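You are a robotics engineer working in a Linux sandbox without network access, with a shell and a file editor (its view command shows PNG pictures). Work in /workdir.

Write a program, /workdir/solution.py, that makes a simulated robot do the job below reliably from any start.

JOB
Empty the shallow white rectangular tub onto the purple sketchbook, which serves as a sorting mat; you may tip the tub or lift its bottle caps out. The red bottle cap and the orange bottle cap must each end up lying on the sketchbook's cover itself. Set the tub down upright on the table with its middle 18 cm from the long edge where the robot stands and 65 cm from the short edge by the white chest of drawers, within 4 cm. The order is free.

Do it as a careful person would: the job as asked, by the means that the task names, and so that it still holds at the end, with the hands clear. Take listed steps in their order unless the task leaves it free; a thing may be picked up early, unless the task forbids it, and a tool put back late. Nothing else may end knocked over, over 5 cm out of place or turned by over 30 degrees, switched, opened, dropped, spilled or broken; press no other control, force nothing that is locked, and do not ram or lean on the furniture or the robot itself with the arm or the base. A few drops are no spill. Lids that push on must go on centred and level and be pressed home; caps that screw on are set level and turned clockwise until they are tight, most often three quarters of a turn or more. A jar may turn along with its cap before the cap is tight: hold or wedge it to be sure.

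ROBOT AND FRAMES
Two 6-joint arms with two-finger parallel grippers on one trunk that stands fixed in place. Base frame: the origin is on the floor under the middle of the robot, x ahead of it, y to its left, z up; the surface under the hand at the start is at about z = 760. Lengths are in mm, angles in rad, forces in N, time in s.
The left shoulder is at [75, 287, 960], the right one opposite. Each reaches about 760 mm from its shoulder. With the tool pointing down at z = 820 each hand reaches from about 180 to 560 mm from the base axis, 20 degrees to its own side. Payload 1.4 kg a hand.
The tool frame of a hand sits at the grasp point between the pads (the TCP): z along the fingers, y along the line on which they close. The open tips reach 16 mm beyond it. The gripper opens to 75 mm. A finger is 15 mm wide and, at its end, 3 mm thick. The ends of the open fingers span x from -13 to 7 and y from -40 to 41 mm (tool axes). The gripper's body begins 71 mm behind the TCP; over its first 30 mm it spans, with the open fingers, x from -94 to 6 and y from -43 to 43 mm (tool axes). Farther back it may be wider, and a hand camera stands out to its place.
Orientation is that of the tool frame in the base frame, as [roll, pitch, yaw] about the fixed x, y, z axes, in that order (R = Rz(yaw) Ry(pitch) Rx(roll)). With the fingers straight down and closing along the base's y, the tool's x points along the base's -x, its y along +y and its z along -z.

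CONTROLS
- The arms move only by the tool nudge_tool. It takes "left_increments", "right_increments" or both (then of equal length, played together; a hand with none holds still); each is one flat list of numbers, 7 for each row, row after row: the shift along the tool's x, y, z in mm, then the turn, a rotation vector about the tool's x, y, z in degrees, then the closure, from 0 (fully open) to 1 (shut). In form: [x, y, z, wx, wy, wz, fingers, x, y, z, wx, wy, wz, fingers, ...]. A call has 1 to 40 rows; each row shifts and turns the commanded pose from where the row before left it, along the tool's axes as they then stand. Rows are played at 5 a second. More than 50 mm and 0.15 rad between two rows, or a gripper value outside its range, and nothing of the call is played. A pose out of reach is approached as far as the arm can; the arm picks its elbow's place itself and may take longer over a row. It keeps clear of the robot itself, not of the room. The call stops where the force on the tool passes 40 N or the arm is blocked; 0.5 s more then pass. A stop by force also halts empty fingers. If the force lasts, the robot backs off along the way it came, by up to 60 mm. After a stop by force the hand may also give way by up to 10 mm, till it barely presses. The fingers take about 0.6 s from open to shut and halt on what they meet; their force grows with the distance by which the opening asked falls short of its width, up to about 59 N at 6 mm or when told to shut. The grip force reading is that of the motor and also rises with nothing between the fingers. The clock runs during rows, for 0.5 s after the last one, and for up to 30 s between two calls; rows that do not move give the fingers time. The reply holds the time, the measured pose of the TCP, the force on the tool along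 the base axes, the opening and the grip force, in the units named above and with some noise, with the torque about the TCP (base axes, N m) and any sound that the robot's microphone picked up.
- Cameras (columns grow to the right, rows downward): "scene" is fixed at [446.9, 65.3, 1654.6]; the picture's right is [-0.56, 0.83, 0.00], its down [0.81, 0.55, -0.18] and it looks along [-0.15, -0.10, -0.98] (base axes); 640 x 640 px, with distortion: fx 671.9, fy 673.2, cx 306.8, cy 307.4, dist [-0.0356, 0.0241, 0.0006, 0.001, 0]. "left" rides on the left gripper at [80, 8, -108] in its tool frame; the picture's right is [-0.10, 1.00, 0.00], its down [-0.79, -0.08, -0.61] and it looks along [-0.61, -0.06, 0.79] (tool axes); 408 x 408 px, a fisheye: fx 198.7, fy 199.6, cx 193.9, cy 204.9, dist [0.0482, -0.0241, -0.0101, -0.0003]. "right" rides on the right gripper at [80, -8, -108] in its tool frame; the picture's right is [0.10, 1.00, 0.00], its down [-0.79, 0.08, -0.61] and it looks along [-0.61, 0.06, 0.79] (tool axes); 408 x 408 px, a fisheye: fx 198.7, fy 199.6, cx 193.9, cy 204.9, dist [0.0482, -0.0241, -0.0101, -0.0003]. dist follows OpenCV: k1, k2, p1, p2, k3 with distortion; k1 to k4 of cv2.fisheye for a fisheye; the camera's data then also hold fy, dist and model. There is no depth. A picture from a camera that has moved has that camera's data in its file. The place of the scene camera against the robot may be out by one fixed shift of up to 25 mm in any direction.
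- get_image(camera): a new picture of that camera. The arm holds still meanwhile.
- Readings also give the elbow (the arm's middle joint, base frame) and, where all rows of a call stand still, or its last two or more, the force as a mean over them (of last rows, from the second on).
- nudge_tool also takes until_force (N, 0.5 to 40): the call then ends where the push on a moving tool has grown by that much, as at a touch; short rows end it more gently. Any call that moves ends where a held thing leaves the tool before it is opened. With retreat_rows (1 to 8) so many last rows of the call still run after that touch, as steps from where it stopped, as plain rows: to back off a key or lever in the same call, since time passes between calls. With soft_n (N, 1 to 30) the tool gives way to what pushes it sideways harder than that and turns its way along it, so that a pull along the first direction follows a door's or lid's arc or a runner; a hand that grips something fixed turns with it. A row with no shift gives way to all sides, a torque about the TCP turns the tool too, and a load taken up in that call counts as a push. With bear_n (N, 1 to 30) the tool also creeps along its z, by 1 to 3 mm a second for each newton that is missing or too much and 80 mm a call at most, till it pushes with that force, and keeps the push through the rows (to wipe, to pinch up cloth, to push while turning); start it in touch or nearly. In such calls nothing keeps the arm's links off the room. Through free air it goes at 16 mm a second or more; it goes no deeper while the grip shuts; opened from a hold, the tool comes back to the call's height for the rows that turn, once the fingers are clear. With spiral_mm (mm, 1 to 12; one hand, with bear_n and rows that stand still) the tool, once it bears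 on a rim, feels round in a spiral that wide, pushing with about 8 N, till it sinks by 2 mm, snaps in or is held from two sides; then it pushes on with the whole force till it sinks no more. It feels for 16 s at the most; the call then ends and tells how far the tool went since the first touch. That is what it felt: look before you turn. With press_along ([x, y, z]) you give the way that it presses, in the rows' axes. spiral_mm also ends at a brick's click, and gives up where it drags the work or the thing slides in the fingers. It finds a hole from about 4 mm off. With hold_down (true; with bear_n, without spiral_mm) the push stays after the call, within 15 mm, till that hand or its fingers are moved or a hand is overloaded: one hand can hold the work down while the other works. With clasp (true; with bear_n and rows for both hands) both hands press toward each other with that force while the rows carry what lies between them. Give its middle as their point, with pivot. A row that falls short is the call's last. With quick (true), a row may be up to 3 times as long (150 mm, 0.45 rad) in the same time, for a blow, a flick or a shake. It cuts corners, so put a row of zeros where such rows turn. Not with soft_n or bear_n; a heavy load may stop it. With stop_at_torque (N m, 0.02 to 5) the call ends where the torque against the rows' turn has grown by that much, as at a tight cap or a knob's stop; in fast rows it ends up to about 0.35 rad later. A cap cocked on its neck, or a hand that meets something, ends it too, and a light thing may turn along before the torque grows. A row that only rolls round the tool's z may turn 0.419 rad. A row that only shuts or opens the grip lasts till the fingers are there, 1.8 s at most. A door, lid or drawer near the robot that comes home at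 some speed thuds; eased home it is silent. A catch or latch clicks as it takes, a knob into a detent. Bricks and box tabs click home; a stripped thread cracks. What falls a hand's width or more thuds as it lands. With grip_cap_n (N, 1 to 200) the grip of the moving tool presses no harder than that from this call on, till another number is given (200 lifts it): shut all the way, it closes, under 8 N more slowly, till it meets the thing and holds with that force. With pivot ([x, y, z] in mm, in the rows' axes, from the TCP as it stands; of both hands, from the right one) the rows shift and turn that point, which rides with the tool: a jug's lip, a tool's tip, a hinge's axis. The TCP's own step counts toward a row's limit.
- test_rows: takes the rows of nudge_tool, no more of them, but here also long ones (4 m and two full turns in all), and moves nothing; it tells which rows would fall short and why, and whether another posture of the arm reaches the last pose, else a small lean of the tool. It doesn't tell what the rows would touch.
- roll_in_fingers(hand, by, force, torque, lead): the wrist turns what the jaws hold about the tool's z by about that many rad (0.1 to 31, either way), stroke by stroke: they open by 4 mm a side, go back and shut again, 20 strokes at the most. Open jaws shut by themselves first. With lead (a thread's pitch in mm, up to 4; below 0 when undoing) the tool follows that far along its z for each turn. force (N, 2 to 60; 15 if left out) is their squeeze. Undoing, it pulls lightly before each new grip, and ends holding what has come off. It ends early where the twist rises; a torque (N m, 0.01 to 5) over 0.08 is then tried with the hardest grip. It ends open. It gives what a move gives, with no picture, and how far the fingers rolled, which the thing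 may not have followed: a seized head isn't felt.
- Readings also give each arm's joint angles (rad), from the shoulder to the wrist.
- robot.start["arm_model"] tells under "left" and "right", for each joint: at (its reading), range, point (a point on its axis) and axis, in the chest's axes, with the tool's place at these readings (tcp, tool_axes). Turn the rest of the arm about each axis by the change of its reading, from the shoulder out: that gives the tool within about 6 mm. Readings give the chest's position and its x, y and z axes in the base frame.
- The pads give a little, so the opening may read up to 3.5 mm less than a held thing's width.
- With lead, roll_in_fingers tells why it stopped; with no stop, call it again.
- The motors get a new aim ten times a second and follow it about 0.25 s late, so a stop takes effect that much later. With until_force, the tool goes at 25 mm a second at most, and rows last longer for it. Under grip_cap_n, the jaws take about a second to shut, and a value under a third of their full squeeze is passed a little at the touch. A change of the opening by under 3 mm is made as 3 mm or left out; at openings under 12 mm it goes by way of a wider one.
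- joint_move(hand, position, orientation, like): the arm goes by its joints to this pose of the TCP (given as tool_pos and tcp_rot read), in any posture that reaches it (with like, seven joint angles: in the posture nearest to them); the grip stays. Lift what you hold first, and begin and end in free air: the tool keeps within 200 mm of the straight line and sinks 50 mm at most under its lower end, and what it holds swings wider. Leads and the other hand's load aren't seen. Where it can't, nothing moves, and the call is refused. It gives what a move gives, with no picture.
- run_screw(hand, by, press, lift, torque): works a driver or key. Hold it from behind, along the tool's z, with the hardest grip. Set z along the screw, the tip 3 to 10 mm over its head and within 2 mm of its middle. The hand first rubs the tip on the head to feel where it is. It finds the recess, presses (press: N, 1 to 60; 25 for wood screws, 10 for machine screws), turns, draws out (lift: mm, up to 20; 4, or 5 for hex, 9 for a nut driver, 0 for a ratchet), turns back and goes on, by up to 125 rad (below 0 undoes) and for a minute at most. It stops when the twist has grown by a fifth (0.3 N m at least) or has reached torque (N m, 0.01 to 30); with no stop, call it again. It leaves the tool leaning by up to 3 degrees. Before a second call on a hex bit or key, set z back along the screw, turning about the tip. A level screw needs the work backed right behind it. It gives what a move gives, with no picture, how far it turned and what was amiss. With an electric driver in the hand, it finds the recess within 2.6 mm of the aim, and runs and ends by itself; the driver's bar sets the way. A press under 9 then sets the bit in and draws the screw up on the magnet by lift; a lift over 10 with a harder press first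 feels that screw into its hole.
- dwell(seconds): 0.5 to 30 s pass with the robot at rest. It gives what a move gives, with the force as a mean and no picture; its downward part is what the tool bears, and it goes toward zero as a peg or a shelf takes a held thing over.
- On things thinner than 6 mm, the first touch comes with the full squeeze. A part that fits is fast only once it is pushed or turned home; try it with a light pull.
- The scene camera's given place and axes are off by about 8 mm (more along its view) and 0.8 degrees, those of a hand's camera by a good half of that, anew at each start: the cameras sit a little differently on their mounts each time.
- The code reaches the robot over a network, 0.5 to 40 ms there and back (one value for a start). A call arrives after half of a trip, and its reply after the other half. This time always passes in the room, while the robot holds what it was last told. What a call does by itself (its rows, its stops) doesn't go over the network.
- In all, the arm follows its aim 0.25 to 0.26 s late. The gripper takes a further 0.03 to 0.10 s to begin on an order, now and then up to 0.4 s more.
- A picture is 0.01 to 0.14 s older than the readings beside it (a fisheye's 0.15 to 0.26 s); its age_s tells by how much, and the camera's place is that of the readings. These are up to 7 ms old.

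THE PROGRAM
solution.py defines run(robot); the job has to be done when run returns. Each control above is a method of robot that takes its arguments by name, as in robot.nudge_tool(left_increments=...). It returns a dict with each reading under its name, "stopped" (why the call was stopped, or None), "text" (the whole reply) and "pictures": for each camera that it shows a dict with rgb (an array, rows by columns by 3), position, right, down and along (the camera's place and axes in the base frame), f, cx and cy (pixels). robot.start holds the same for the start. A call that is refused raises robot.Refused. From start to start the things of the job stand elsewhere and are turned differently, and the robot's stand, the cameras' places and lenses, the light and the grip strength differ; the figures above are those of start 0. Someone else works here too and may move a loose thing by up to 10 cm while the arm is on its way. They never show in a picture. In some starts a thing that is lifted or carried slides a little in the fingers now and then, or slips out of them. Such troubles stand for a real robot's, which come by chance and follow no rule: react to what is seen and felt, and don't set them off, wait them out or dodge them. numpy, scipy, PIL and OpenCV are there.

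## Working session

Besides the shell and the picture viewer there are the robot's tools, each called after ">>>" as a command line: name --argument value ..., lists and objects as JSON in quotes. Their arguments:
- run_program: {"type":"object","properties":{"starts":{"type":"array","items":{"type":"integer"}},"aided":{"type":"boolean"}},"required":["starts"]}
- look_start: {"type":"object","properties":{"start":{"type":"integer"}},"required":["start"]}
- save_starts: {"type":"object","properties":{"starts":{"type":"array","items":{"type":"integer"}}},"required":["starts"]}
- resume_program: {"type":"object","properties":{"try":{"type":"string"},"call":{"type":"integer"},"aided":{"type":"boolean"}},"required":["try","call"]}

Start 0 reads:
time_s: 0.0
left_tool_pos: [259.7, 79.9, 1016.1]
left_tcp_rot: [-3.136, -0.005, 3.136]
left_contact_force: [-0.5, -0.2, 0.1]
left_moment: [-0.02, 0.02, -0.01]
left_opening: 75.0
left_gripper_force: 0.1
left_joint angles: [0.731, 0.227, 0.0, 1.429, 1.485, 1.564, 0.726]
left_elbow: [119.0, 247.0, 1217.0]
right_tool_pos: [379.5, -178.5, 946.9]
right_tcp_rot: [3.131, 0.005, -3.14]
right_contact_force: [0.1, 0.9, 0.2]
right_moment: [0.02, -0.01, -0.01]
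right_opening: 75.0
right_gripper_force: 0.1
right_joint angles: [0.319, 0.428, 0.0, 1.435, 1.272, 1.562, 0.318]
right_elbow: [183.2, -259.0, 1200.0]
chest position: [-0.0, -0.0, 960.1]
chest axes: [[1.0, -0.0002, 0.0], [0.0002, 1.0, 0.0], [0.0, 0.0, 1.0]]
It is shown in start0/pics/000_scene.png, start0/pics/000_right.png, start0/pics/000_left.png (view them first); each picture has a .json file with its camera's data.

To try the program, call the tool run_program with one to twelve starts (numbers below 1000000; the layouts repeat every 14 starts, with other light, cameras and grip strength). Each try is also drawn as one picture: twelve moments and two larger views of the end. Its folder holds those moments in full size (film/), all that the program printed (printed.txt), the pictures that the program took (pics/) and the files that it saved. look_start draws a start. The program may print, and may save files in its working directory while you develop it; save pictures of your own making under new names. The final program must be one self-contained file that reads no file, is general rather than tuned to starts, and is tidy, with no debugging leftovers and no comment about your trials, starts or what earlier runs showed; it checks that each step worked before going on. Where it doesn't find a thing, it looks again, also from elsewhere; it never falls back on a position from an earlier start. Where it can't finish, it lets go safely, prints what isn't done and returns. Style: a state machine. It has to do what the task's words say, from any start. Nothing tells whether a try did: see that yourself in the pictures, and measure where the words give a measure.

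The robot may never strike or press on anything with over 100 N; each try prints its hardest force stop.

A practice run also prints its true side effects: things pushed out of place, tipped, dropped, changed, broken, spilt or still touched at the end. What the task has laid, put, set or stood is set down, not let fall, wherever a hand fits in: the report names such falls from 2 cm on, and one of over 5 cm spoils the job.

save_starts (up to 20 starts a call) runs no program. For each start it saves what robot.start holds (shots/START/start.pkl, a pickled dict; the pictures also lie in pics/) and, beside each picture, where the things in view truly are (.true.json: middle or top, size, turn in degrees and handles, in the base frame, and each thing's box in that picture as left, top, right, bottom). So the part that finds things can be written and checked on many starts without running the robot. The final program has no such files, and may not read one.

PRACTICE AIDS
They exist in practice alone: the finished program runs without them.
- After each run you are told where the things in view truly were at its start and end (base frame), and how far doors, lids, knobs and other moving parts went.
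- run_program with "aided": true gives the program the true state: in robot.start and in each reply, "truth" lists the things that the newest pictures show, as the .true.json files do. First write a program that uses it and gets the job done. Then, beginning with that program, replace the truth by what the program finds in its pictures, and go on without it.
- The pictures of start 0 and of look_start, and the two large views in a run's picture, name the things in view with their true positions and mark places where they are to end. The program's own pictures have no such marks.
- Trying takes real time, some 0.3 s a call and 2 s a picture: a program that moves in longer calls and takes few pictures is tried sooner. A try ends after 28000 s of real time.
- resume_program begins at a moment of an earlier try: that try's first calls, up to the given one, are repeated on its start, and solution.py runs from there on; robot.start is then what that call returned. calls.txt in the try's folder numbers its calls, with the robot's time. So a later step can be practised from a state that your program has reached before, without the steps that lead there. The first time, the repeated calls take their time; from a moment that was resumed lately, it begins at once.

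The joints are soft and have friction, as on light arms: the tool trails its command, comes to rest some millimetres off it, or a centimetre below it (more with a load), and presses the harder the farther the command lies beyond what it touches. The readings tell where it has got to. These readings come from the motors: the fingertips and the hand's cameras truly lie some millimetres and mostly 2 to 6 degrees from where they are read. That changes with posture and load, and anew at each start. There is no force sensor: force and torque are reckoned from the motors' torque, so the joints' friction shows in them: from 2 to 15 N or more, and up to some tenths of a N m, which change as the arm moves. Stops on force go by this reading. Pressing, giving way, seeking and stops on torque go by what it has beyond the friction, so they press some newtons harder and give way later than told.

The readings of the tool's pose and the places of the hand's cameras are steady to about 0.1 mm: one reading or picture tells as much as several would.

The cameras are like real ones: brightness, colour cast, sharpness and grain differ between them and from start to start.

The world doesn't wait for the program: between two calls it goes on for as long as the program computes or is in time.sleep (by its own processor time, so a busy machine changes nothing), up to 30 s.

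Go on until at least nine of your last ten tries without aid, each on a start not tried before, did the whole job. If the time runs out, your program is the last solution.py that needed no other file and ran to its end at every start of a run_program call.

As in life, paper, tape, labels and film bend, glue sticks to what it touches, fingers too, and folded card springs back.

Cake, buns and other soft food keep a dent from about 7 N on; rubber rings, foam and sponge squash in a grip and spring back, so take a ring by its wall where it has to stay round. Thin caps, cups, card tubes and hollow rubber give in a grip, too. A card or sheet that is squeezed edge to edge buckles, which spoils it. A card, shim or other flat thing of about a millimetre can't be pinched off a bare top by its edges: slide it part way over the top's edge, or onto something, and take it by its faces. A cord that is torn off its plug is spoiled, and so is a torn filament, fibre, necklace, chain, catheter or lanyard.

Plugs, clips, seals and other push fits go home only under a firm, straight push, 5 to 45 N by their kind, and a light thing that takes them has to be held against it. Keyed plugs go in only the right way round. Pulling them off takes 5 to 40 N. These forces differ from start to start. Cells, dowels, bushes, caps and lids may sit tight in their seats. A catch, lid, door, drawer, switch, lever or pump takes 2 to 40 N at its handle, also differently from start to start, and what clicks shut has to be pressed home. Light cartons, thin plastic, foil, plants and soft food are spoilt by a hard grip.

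```bash
cd /workdir; ls -laR . | head -50; cat start0/pics/*.json; nproc; free -g; python3 -V; pip list 2>/dev/null
```

```text
.:
total 16
drwxr-xr-x  4 agent agent 4096 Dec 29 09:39 .
drwxr-xr-x 22 root  root  4096 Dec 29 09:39 ..
drwxr-xr-x  2 agent agent 4096 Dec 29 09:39 pics
drwxr-xr-x  3 agent agent 4096 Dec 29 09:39 start0

./pics:
total 8
drwxr-xr-x 2 agent agent 4096 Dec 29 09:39 .
drwxr-xr-x 4 agent agent 4096 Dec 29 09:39 ..

./start0:
total 12
drwxr-xr-x 3 agent agent 4096 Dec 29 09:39 .
drwxr-xr-x 4 agent agent 4096 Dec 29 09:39 ..
drwxr-xr-x 2 agent agent 4096 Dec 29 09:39 pics

./start0/pics:
total 892
drwxr-xr-x 2 agent agent   4096 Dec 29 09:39 .
drwxr-xr-x 3 agent agent   4096 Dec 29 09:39 ..
-rw-r--r-- 1 agent agent    273 Jan  1  1970 000_left.json
-rw-r--r-- 1 agent agent 254720 Jan  1  1970 000_left.png
-rw-r--r-- 1 agent agent    275 Jan  1  1970 000_right.json
-rw-r--r-- 1 agent agent 212039 Jan  1  1970 000_right.png
-rw-r--r-- 1 agent agent    269 Jan  1  1970 000_scene.json
-rw-r--r-- 1 agent agent 418996 Jan  1  1970 000_scene.png
{"position": [181.1, 89.1, 1124.6], "right": [0.1037, 0.9946, -0.007], "down": [0.7892, -0.0779, 0.6092], "along": [0.6054, -0.0687, -0.793], "f": 198.7, "cx": 193.9, "cy": 204.9, "fy": 199.6, "dist": [0.0482, -0.0241, -0.0101, -0.0003], "model": "fisheye", "age_s": 0.232}{"position": [299.0, -187.9, 1053.7], "right": [-0.0982, 0.9951, 0.0088], "down": [0.7838, 0.0719, 0.6168], "along": [0.6131, 0.0675, -0.7871], "f": 198.7, "cx": 193.9, "cy": 204.9, "fy": 199.6, "dist": [0.0482, -0.0241, -0.0101, -0.0003], "model": "fisheye", "age_s": 0.204}{"position": [446.9, 65.3, 1654.6], "right": [-0.5608, 0.828, 0.0], "down": [0.8146, 0.5517, -0.179], "along": [-0.1482, -0.1004, -0.9838], "f": 671.9, "cx": 306.8, "cy": 307.4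, "fy": 673.2, "dist": [-0.0356, 0.0241, 0.0006, 0.001, 0], "model": "radial", "age_s": 0.04}2
               total        used        free      shared  buff/cache   available
Mem:               3           0           3           0           0           3
Swap:              0           0           0
Python 3.13.15
```

View /workdir/start0/pics/000_scene.png

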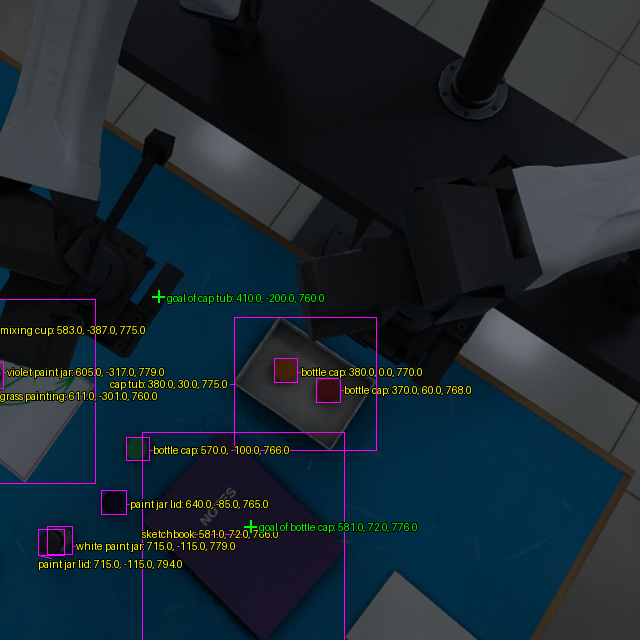

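View /workdir/start0/pics/000_right.png

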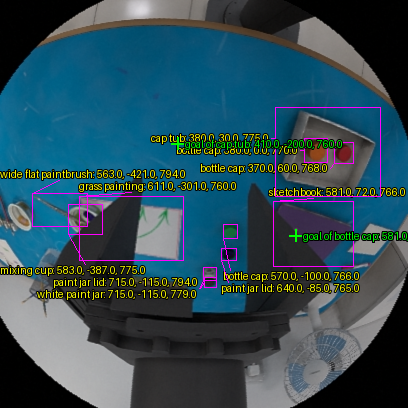

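View /workdir/start0/pics/000_left.png

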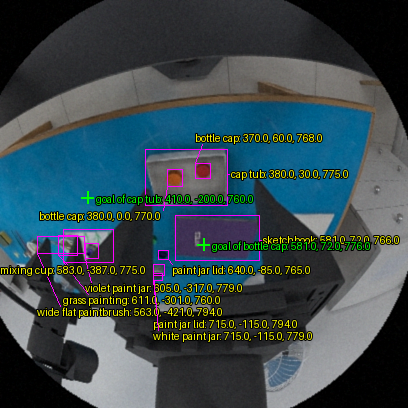

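>>> save_starts --starts '[0,1,2,3,4,5,6,7,8,9,10,11,12,13,14,15,16,17,18,19]'

```text
shots/0: start.pkl, pics/000_scene.true.json, pics/000_right.true.json, pics/000_left.true.json
shots/1: start.pkl, pics/000_scene.true.json, pics/000_right.true.json, pics/000_left.true.json
shots/2: start.pkl, pics/000_scene.true.json, pics/000_right.true.json, pics/000_left.true.json
shots/3: start.pkl, pics/000_scene.true.json, pics/000_right.true.json, pics/000_left.true.json
shots/4: start.pkl, pics/000_scene.true.json, pics/000_right.true.json, pics/000_left.true.json
shots/5: start.pkl, pics/000_scene.true.json, pics/000_right.true.json, pics/000_left.true.json
shots/6: start.pkl, pics/000_scene.true.json, pics/000_right.true.json, pics/000_left.true.json
shots/7: start.pkl, pics/000_scene.true.json, pics/000_right.true.json, pics/000_left.true.json
shots/8: start.pkl, pics/000_scene.true.json, pics/000_right.true.json, pics/000_left.true.json
shots/9: start.pkl, pics/000_scene.true.json, pics/000_right.true.json, pics/000_left.true.json
shots/10: start.pkl, pics/000_scene.true.json, pics/000_right.true.json, pics/000_left.true.json
shots/11: start.pkl, pics/000_scene.true.json, pics/000_right.true.json, pics/000_left.true.json
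shots/12: start.pkl, pics/000_scene.true.json, pics/000_right.true.json, pics/000_left.true.json
shots/13: start.pkl, pics/000_scene.true.json, pics/000_right.true.json, pics/000_left.true.json
shots/14: start.pkl, pics/000_scene.true.json, pics/000_right.true.json, pics/000_left.true.json
shots/15: start.pkl, pics/000_scene.true.json, pics/000_right.true.json, pics/000_left.true.json
shots/16: start.pkl, pics/000_scene.true.json, pics/000_right.true.json, pics/000_left.true.json
shots/17: start.pkl, pics/000_scene.true.json, pics/000_right.true.json, pics/000_left.true.json
shots/18: start.pkl, pics/000_scene.true.json, pics/000_right.true.json, pics/000_left.true.json
shots/19: start.pkl, pics/000_scene.true.json, pics/000_right.true.json, pics/000_left.true.json
```

```bash
cd /workdir; ls -R shots | head -40; python3 -c "import cv2, scipy, numpy, PIL; print(cv2.__version__, scipy.__version__, numpy.__version__, PIL.__version__)"; python3 -c "import matplotlib; print(matplotlib.__version__)"
```

```text
shots:
0
1
10
11
12
13
14
15
16
17
18
19
2
3
4
5
6
7
8
9

shots/0:
pics
start.pkl

shots/0/pics:
000_left.json
000_left.png
000_left.true.json
000_right.json
000_right.png
000_right.true.json
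000_scene.json
000_scene.png
000_scene.true.json

shots/1:
pics
start.pkl
4.12.0 1.16.1 2.3.5 12.3.0Traceback (most recent call last):
  File "<string>", line 1, in <module>
    import matplotlib; print(matplotlib.__version__)
    ^^^^^^^^^^^^^^^^^
ModuleNotFoundError: No module named 'matplotlib'
```

```bash
cd /workdir; cat shots/0/pics/*.true.json; echo; python3 -c "
import pickle, pprint
s=pickle.load(open('shots/0/start.pkl','rb'))
for k,v in s.items():
    if k=='pictures':
        for c,p in v.items(): print(c,{a:(b if a!='rgb' else b.shape) for a,b in p.items()})
    else: print(k, v)
"
```

```text
{"time_s": 0.0, "things": [{"name": "bottle cap", "centre": [370.0, 60.0, 768.0], "size": [30.0, 30.0, 12.0], "yaw": -90.0, "tilt": 0, "foot_top_z": [762.0, 774.0], "box": [195, 163, 210, 178]}, {"name": "sketchbook", "centre": [581.0, 72.0, 766.0], "size": [155.0, 210.0, 13.0], "yaw": 171.0, "tilt": 0, "foot_top_z": [760.0, 773.0], "box": [175, 215, 259, 260]}, {"name": "bottle cap", "centre": [380.0, 0.0, 770.0], "size": [31.0, 31.0, 17.0], "yaw": -90.0, "tilt": 0, "foot_top_z": [762.0, 779.0], "box": [167, 169, 182, 186]}, {"name": "cap tub", "centre": [380.0, 30.0, 775.0], "size": [150.0, 105.0, 30.0], "yaw": -90.0, "tilt": 0, "foot_top_z": [760.0, 790.0], "box": [145, 149, 227, 205]}, {"name": "craft table", "top": [630.0, -300.0, 760.0], "size": [1440.0, 740.0], "yaw": -90.0}, {"name": "bottle cap", "centre": [570.0, -100.0, 766.0], "size": [28.0, 28.0, 13.0], "yaw": -90.0, "tilt": 0, "foot_top_z": [760.0, 773.0]}, {"name": "violet paint jar", "centre": [605.0, -317.0, 779.0], "size": [31.0, 31.0, 38.0], "yaw": -98.0, "tilt": 0, "foot_top_z": [760.0, 798.0], "box": [85, 243, 98, 258]}, {"name": "grass painting", "centre": [611.0, -301.0, 760.0], "corners": [[688.0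, -405.0, 760.0], [687.0, -195.0, 760.0], [537.0, -197.0, 760.0], [540.0, -408.0, 760.0]], "top_z": 760.0, "own_corners": [[537.0, -197.0, 760.0], [540.0, -408.0, 760.0], [688.0, -405.0, 760.0], [687.0, -195.0, 760.0]], "lies_open": 1.0, "box": [63, 229, 113, 262]}, {"name": "paint jar lid", "centre": [640.0, -85.0, 765.0], "size": [29.0, 29.0, 10.0], "yaw": -70.0, "tilt": 180, "foot_top_z": [760.0, 770.0], "box": [158, 250, 168, 259]}, {"name": "wide flat paintbrush", "centre": [563.0, -421.0, 794.0], "size": [187.0, 9.0, 8.0], "yaw": 66.0, "tilt": 1, "foot_top_z": [788.0, 800.0], "box": [37, 236, 84, 253]}, {"name": "mixing cup", "centre": [583.0, -387.0, 775.0], "size": [85.0, 85.0, 30.0], "yaw": -90.0, "tilt": 0, "foot_top_z": [760.0, 791.0], "box": [58, 235, 77, 255]}, {"name": "paint jar lid", "centre": [715.0, -115.0, 794.0], "size": [29.0, 29.0, 10.0], "yaw": -80.0, "tilt": 0, "foot_top_z": [789.0, 799.0], "box": [153, 273, 162, 280]}, {"name": "white paint jar", "centre": [715.0, -115.0, 779.0], "size": [31.0, 31.0, 38.0], "yaw": -80.0, "tilt": 0, "foot_top_z": [760.0, 798.0], "box": [153, 264, 164, 275]}]}{"time_s": 0.0, "things": [{"name": "bottle cap", "centre": [370.0, 60.0, 768.0], "size": [30.0, 30.0, 12.0], "yaw": -90.0, "tilt": 0, "foot_top_z": [762.0, 774.0], "box": [334, 142, 353, 163]}, {"name": "sketchbook", "centre": [581.0, 72.0, 766.0], "size": [155.0, 210.0, 13.0], "yaw": 171.0, "tilt": 0, "foot_top_z": [760.0, 773.0], "box": [273, 201, 353, 266]}, {"name": "bottle cap", "centre": [380.0, 0.0, 770.0], "size": [31.0, 31.0, 17.0], "yaw": -90.0, "tilt": 0, "foot_top_z": [762.0, 779.0], "box": [304, 138, 327, 162]}, {"name": "cap tub", "centre": [380.0, 30.0, 775.0], "size": [150.0, 105.0, 30.0], "yaw": -90.0, "tilt": 0, "foot_top_z": [760.0, 790.0],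 "box": [275, 107, 380, 196]}, {"name": "craft table", "top": [630.0, -300.0, 760.0], "size": [1440.0, 740.0], "yaw": -90.0}, {"name": "bottle cap", "centre": [570.0, -100.0, 766.0], "size": [28.0, 28.0, 13.0], "yaw": -90.0, "tilt": 0, "foot_top_z": [760.0, 773.0], "box": [223, 224, 237, 238]}, {"name": "violet paint jar", "centre": [605.0, -317.0, 779.0], "size": [31.0, 31.0, 38.0], "yaw": -98.0, "tilt": 0, "foot_top_z": [760.0, 798.0]}, {"name": "grass painting", "centre": [611.0, -301.0, 760.0], "corners": [[688.0, -405.0, 760.0], [687.0, -195.0, 760.0], [537.0, -197.0, 760.0], [540.0, -408.0, 760.0]], "top_z": 760.0, "own_corners": [[537.0, -197.0, 760.0], [540.0, -408.0, 760.0], [688.0, -405.0, 760.0], [687.0, -195.0, 760.0]], "lies_open": 1.0, "box": [79, 196, 183, 260]}, {"name": "paint jar lid", "centre": [640.0, -85.0, 765.0], "size": [29.0, 29.0, 10.0], "yaw": -70.0, "tilt": 180, "foot_top_z": [760.0, 770.0], "box": [221, 248, 236, 260]}, {"name": "wide flat paintbrush", "centre": [563.0, -421.0, 794.0], "size": [187.0, 9.0, 8.0], "yaw": 66.0, "tilt": 1, "foot_top_z": [788.0, 800.0], "box": [32, 193, 87, 226]}, {"name": "mixing cup", "centre": [583.0, -387.0, 775.0], "size": [85.0, 85.0, 30.0], "yaw": -90.0, "tilt": 0, "foot_top_z": [760.0, 791.0], "box": [68, 204, 102, 234]}, {"name": "paint jar lid", "centre": [715.0, -115.0, 794.0], "size": [29.0, 29.0, 10.0], "yaw": -80.0, "tilt": 0, "foot_top_z": [789.0, 799.0], "box": [204, 277, 216, 287]}, {"name": "white paint jar", "centre": [715.0, -115.0, 779.0], "size": [31.0, 31.0, 38.0], "yaw": -80.0, "tilt": 0, "foot_top_z": [760.0, 798.0], "box": [203, 267, 216, 280]}]}{"time_s": 0.0, "things": [{"name": "bottle cap", "centre": [370.0, 60.0, 768.0], "size": [30.0, 30.0, 12.0], "yaw": -90.0, "tilt": 0, "foot_top_z":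 [762.0, 774.0], "box": [316, 378, 340, 402]}, {"name": "sketchbook", "centre": [581.0, 72.0, 766.0], "size": [155.0, 210.0, 13.0], "yaw": 171.0, "tilt": 0, "foot_top_z": [760.0, 773.0], "box": [142, 432, 344, 640]}, {"name": "bottle cap", "centre": [380.0, 0.0, 770.0], "size": [31.0, 31.0, 17.0], "yaw": -90.0, "tilt": 0, "foot_top_z": [762.0, 779.0], "box": [274, 358, 297, 382]}, {"name": "cap tub", "centre": [380.0, 30.0, 775.0], "size": [150.0, 105.0, 30.0], "yaw": -90.0, "tilt": 0, "foot_top_z": [760.0, 790.0], "box": [234, 317, 376, 450]}, {"name": "craft table", "top": [630.0, -300.0, 760.0], "size": [1440.0, 740.0], "yaw": -90.0}, {"name": "bottle cap", "centre": [570.0, -100.0, 766.0], "size": [28.0, 28.0, 13.0], "yaw": -90.0, "tilt": 0, "foot_top_z": [760.0, 773.0], "box": [126, 437, 149, 460]}, {"name": "violet paint jar", "centre": [605.0, -317.0, 779.0], "size": [31.0, 31.0, 38.0], "yaw": -98.0, "tilt": 0, "foot_top_z": [760.0, 798.0], "box": [-30, 362, 3, 388]}, {"name": "grass painting", "centre": [611.0, -301.0, 760.0], "corners": [[688.0, -405.0, 760.0], [687.0, -195.0, 760.0], [537.0, -197.0, 760.0], [540.0, -408.0, 760.0]], "top_z": 760.0, "own_corners": [[537.0, -197.0, 760.0], [540.0, -408.0, 760.0], [688.0, -405.0, 760.0], [687.0, -195.0, 760.0]], "lies_open": 1.0, "box": [-30, 299, 95, 483]}, {"name": "paint jar lid", "centre": [640.0, -85.0, 765.0], "size": [29.0, 29.0, 10.0], "yaw": -70.0, "tilt": 180, "foot_top_z": [760.0, 770.0], "box": [101, 490, 126, 514]}, {"name": "wide flat paintbrush", "centre": [563.0, -421.0, 794.0], "size": [187.0, 9.0, 8.0], "yaw": 66.0, "tilt": 1, "foot_top_z": [788.0, 800.0]}, {"name": "mixing cup", "centre": [583.0, -387.0, 775.0], "size": [85.0, 85.0, 30.0], "yaw": -90.0, "tilt": 0, "foot_top_z": [760.0, 791.0], "box":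 [-30, 302, -16, 354]}, {"name": "paint jar lid", "centre": [715.0, -115.0, 794.0], "size": [29.0, 29.0, 10.0], "yaw": -80.0, "tilt": 0, "foot_top_z": [789.0, 799.0], "box": [38, 529, 64, 555]}, {"name": "white paint jar", "centre": [715.0, -115.0, 779.0], "size": [31.0, 31.0, 38.0], "yaw": -80.0, "tilt": 0, "foot_top_z": [760.0, 798.0], "box": [47, 526, 72, 554]}]}
stopped None
text time_s: 0.0
left_tool_pos: [259.7, 79.9, 1016.1]
left_tcp_rot: [-3.136, -0.005, 3.136]
left_contact_force: [-0.5, -0.2, 0.1]
left_moment: [-0.02, 0.02, -0.01]
left_opening: 75.0
left_gripper_force: 0.1
left_joint angles: [0.731, 0.227, 0.0, 1.429, 1.485, 1.564, 0.726]
left_elbow: [119.0, 247.0, 1217.0]
right_tool_pos: [379.5, -178.5, 946.9]
right_tcp_rot: [3.131, 0.005, -3.14]
right_contact_force: [0.1, 0.9, 0.2]
right_moment: [0.02, -0.01, -0.01]
right_opening: 75.0
right_gripper_force: 0.1
right_joint angles: [0.319, 0.428, 0.0, 1.435, 1.272, 1.562, 0.318]
right_elbow: [183.2, -259.0, 1200.0]
chest position: [-0.0, -0.0, 960.1]
chest axes: [[1.0, -0.0002, 0.0], [0.0002, 1.0, 0.0], [0.0, 0.0, 1.0]]
time_s 0.0
left_tool_pos [259.7, 79.9, 1016.1]
left_tcp_rot [-3.136, -0.005, 3.136]
left_contact_force [-0.5, -0.2, 0.1]
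left_moment [-0.02, 0.02, -0.01]
left_opening 75.0
left_gripper_force 0.1
left_joint angles [0.731, 0.227, 0.0, 1.429, 1.485, 1.564, 0.726]
left_elbow [119.0, 247.0, 1217.0]
right_tool_pos [379.5, -178.5, 946.9]
right_tcp_rot [3.131, 0.005, -3.14]
right_contact_force [0.1, 0.9, 0.2]
right_moment [0.02, -0.01, -0.01]
right_opening 75.0
right_gripper_force 0.1
right_joint angles [0.319, 0.428, 0.0, 1.435, 1.272, 1.562, 0.318]
right_elbow [183.2, -259.0, 1200.0]
chest position [-0.0, -0.0, 960.1]
chest axes [[1.0, -0.0002, 0.0], [0.0002, 1.0, 0.0], [0.0, 0.0, 1.0]]
scene {'position': array([ 446.9,   65.3, 1654.6]), 'right': array([-0.5608,  0.828 ,  0.    ]), 'down': array([ 0.8146,  0.5517, -0.179 ]), 'along': array([-0.1482, -0.1004, -0.9838]), 'f': 671.9, 'cx': 306.8, 'cy': 307.4, 'fy': 673.2, 'dist': array([-0.0356,  0.0241,  0.0006,  0.001 ,  0.    ]), 'model': 'radial', 'age_s': 0.04, 'rgb': (640, 640, 3)}
right {'position': array([ 299. , -187.9, 1053.7]), 'right': array([-0.0982,  0.9951,  0.0088]), 'down': array([0.7838, 0.0719, 0.6168]), 'along': array([ 0.6131,  0.0675, -0.7871]), 'f': 198.7, 'cx': 193.9, 'cy': 204.9, 'fy': 199.6, 'dist': array([ 0.0482, -0.0241, -0.0101, -0.0003]), 'model': 'fisheye', 'age_s': 0.204, 'rgb': (408, 408, 3)}
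left {'position': array([ 181.1,   89.1, 1124.6]), 'right': array([ 0.1037,  0.9946, -0.007 ]), 'down': array([ 0.7892, -0.0779,  0.6092]), 'along': array([ 0.6054, -0.0687, -0.793 ]), 'f': 198.7, 'cx': 193.9, 'cy': 204.9, 'fy': 199.6, 'dist': array([ 0.0482, -0.0241, -0.0101, -0.0003]), 'model': 'fisheye', 'age_s': 0.232, 'rgb': (408, 408, 3)}
arm_model {'left': {'at': [0.73094, 0.22707, 0.0, 1.4289, 1.48597, 1.56399, 0.72571], 'range': [[-2.58309, 3.01942], [-1.53589, 2.05949], [0.0, 0.0], [0.03491, 3.05433], [-1.53589, 1.53589], [0.03491, 3.10669], [-2.05949, 2.05949]], 'point': [[60.0, 300.0, -40.9], [74.9, 286.6, 0.0], [74.9, 286.6, 0.0], [119.1, 247.0, 257.2], [304.7, 80.6, 296.2], [334.1, 54.3, 222.1], [304.5, 80.4, 186.9]], 'axis': [[0.0, 0.0, -1.0], [0.6676, 0.7445, 0.0], [0.0, 0.0, 0.0], [0.6676, 0.7445, 0.0], [0.6676, 0.7445, 0.0], [0.7445, -0.6676, -0.0003], [0.0048, 0.0049, 1.0]], 'slides': [False, False, False, False, False, False, False], 'tcp': [259.9, 80.0, 56.1], 'tool_axes': [[-1.0, 0.0052, 0.0048], [0.0052, 1.0, -0.0049], [-0.0048, -0.0049, -1.0]]}, 'right': {'at': [0.31887, 0.42795, 0.0, 1.43396, 1.27217, 1.56224, 0.31713], 'range': [[-2.58309, 3.01942], [-1.53589, 2.05949], [0.0, 0.0], [0.03491, 3.05433], [-1.53589, 1.53589], [0.03491, 3.10669], [-2.05949, 2.05949]], 'point': [[60.0, -300.0, -40.9], [79.0, -293.7, 0.0], [79.0, -293.7, 0.0], [183.0, -259.4, 240.2], [422.3, -180.4, 227.3], [460.3, -167.9, 153.6], [422.9, -179.9, 118.0]], 'axis': [[0.0, 0.0, 1.0], [-0.3135, 0.9496, 0.0], [0.0, 0.0, 0.0], [-0.3135, 0.9496, 0.0], [-0.3135, 0.9496, 0.0], [-0.9496, -0.3135, -0.0076], [0.0045, 0.0105, -0.9999]], 'slides': [False, False, False, False, False, False, False], 'tcp': [379.5, -178.6, -13.1], 'tool_axes': [[-1.0, -0.0018, -0.0045], [-0.0019, 0.9999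, 0.0105], [0.0045, 0.0105, -0.9999]]}}
```

```bash
cd /workdir; mkdir -p dev; cat > dev/montage.py <<'E'
import sys, pickle, cv2, numpy as np
def mont(ims, n):
    h=max(i.shape[0] for i in ims); w=max(i.shape[1] for i in ims)
    ims=[cv2.copyMakeBorder(i,0,h-i.shape[0],0,w-i.shape[1],0) for i in ims]
    while len(ims)%n: ims.append(np.zeros_like(ims[0]))
    return np.vstack([np.hstack(ims[i:i+n]) for i in range(0,len(ims),n)])
if __name__=='__main__':
    cam=sys.argv[1]; out=sys.argv[2]; n=int(sys.argv[3])
    ims=[]
    for s in sys.argv[4:]:
        d=pickle.load(open(f'shots/{s}/start.pkl','rb'))
        im=d['pictures'][cam]['rgb'][:,:,::-1].copy()
        cv2.putText(im,s,(5,25),0,0.8,(0,255,255),2)
        ims.append(im)
    cv2.imwrite(out,mont(ims,n))
E
python3 dev/montage.py scene dev/m0.png 3 0 1 2 3 4 5; python3 dev/montage.py scene dev/m1.png 3 6 7 8 9 10 11;  python3 dev/montage.py scene dev/m2.png 3 12 13 14 15 16 17
```

```text
(no output)
```

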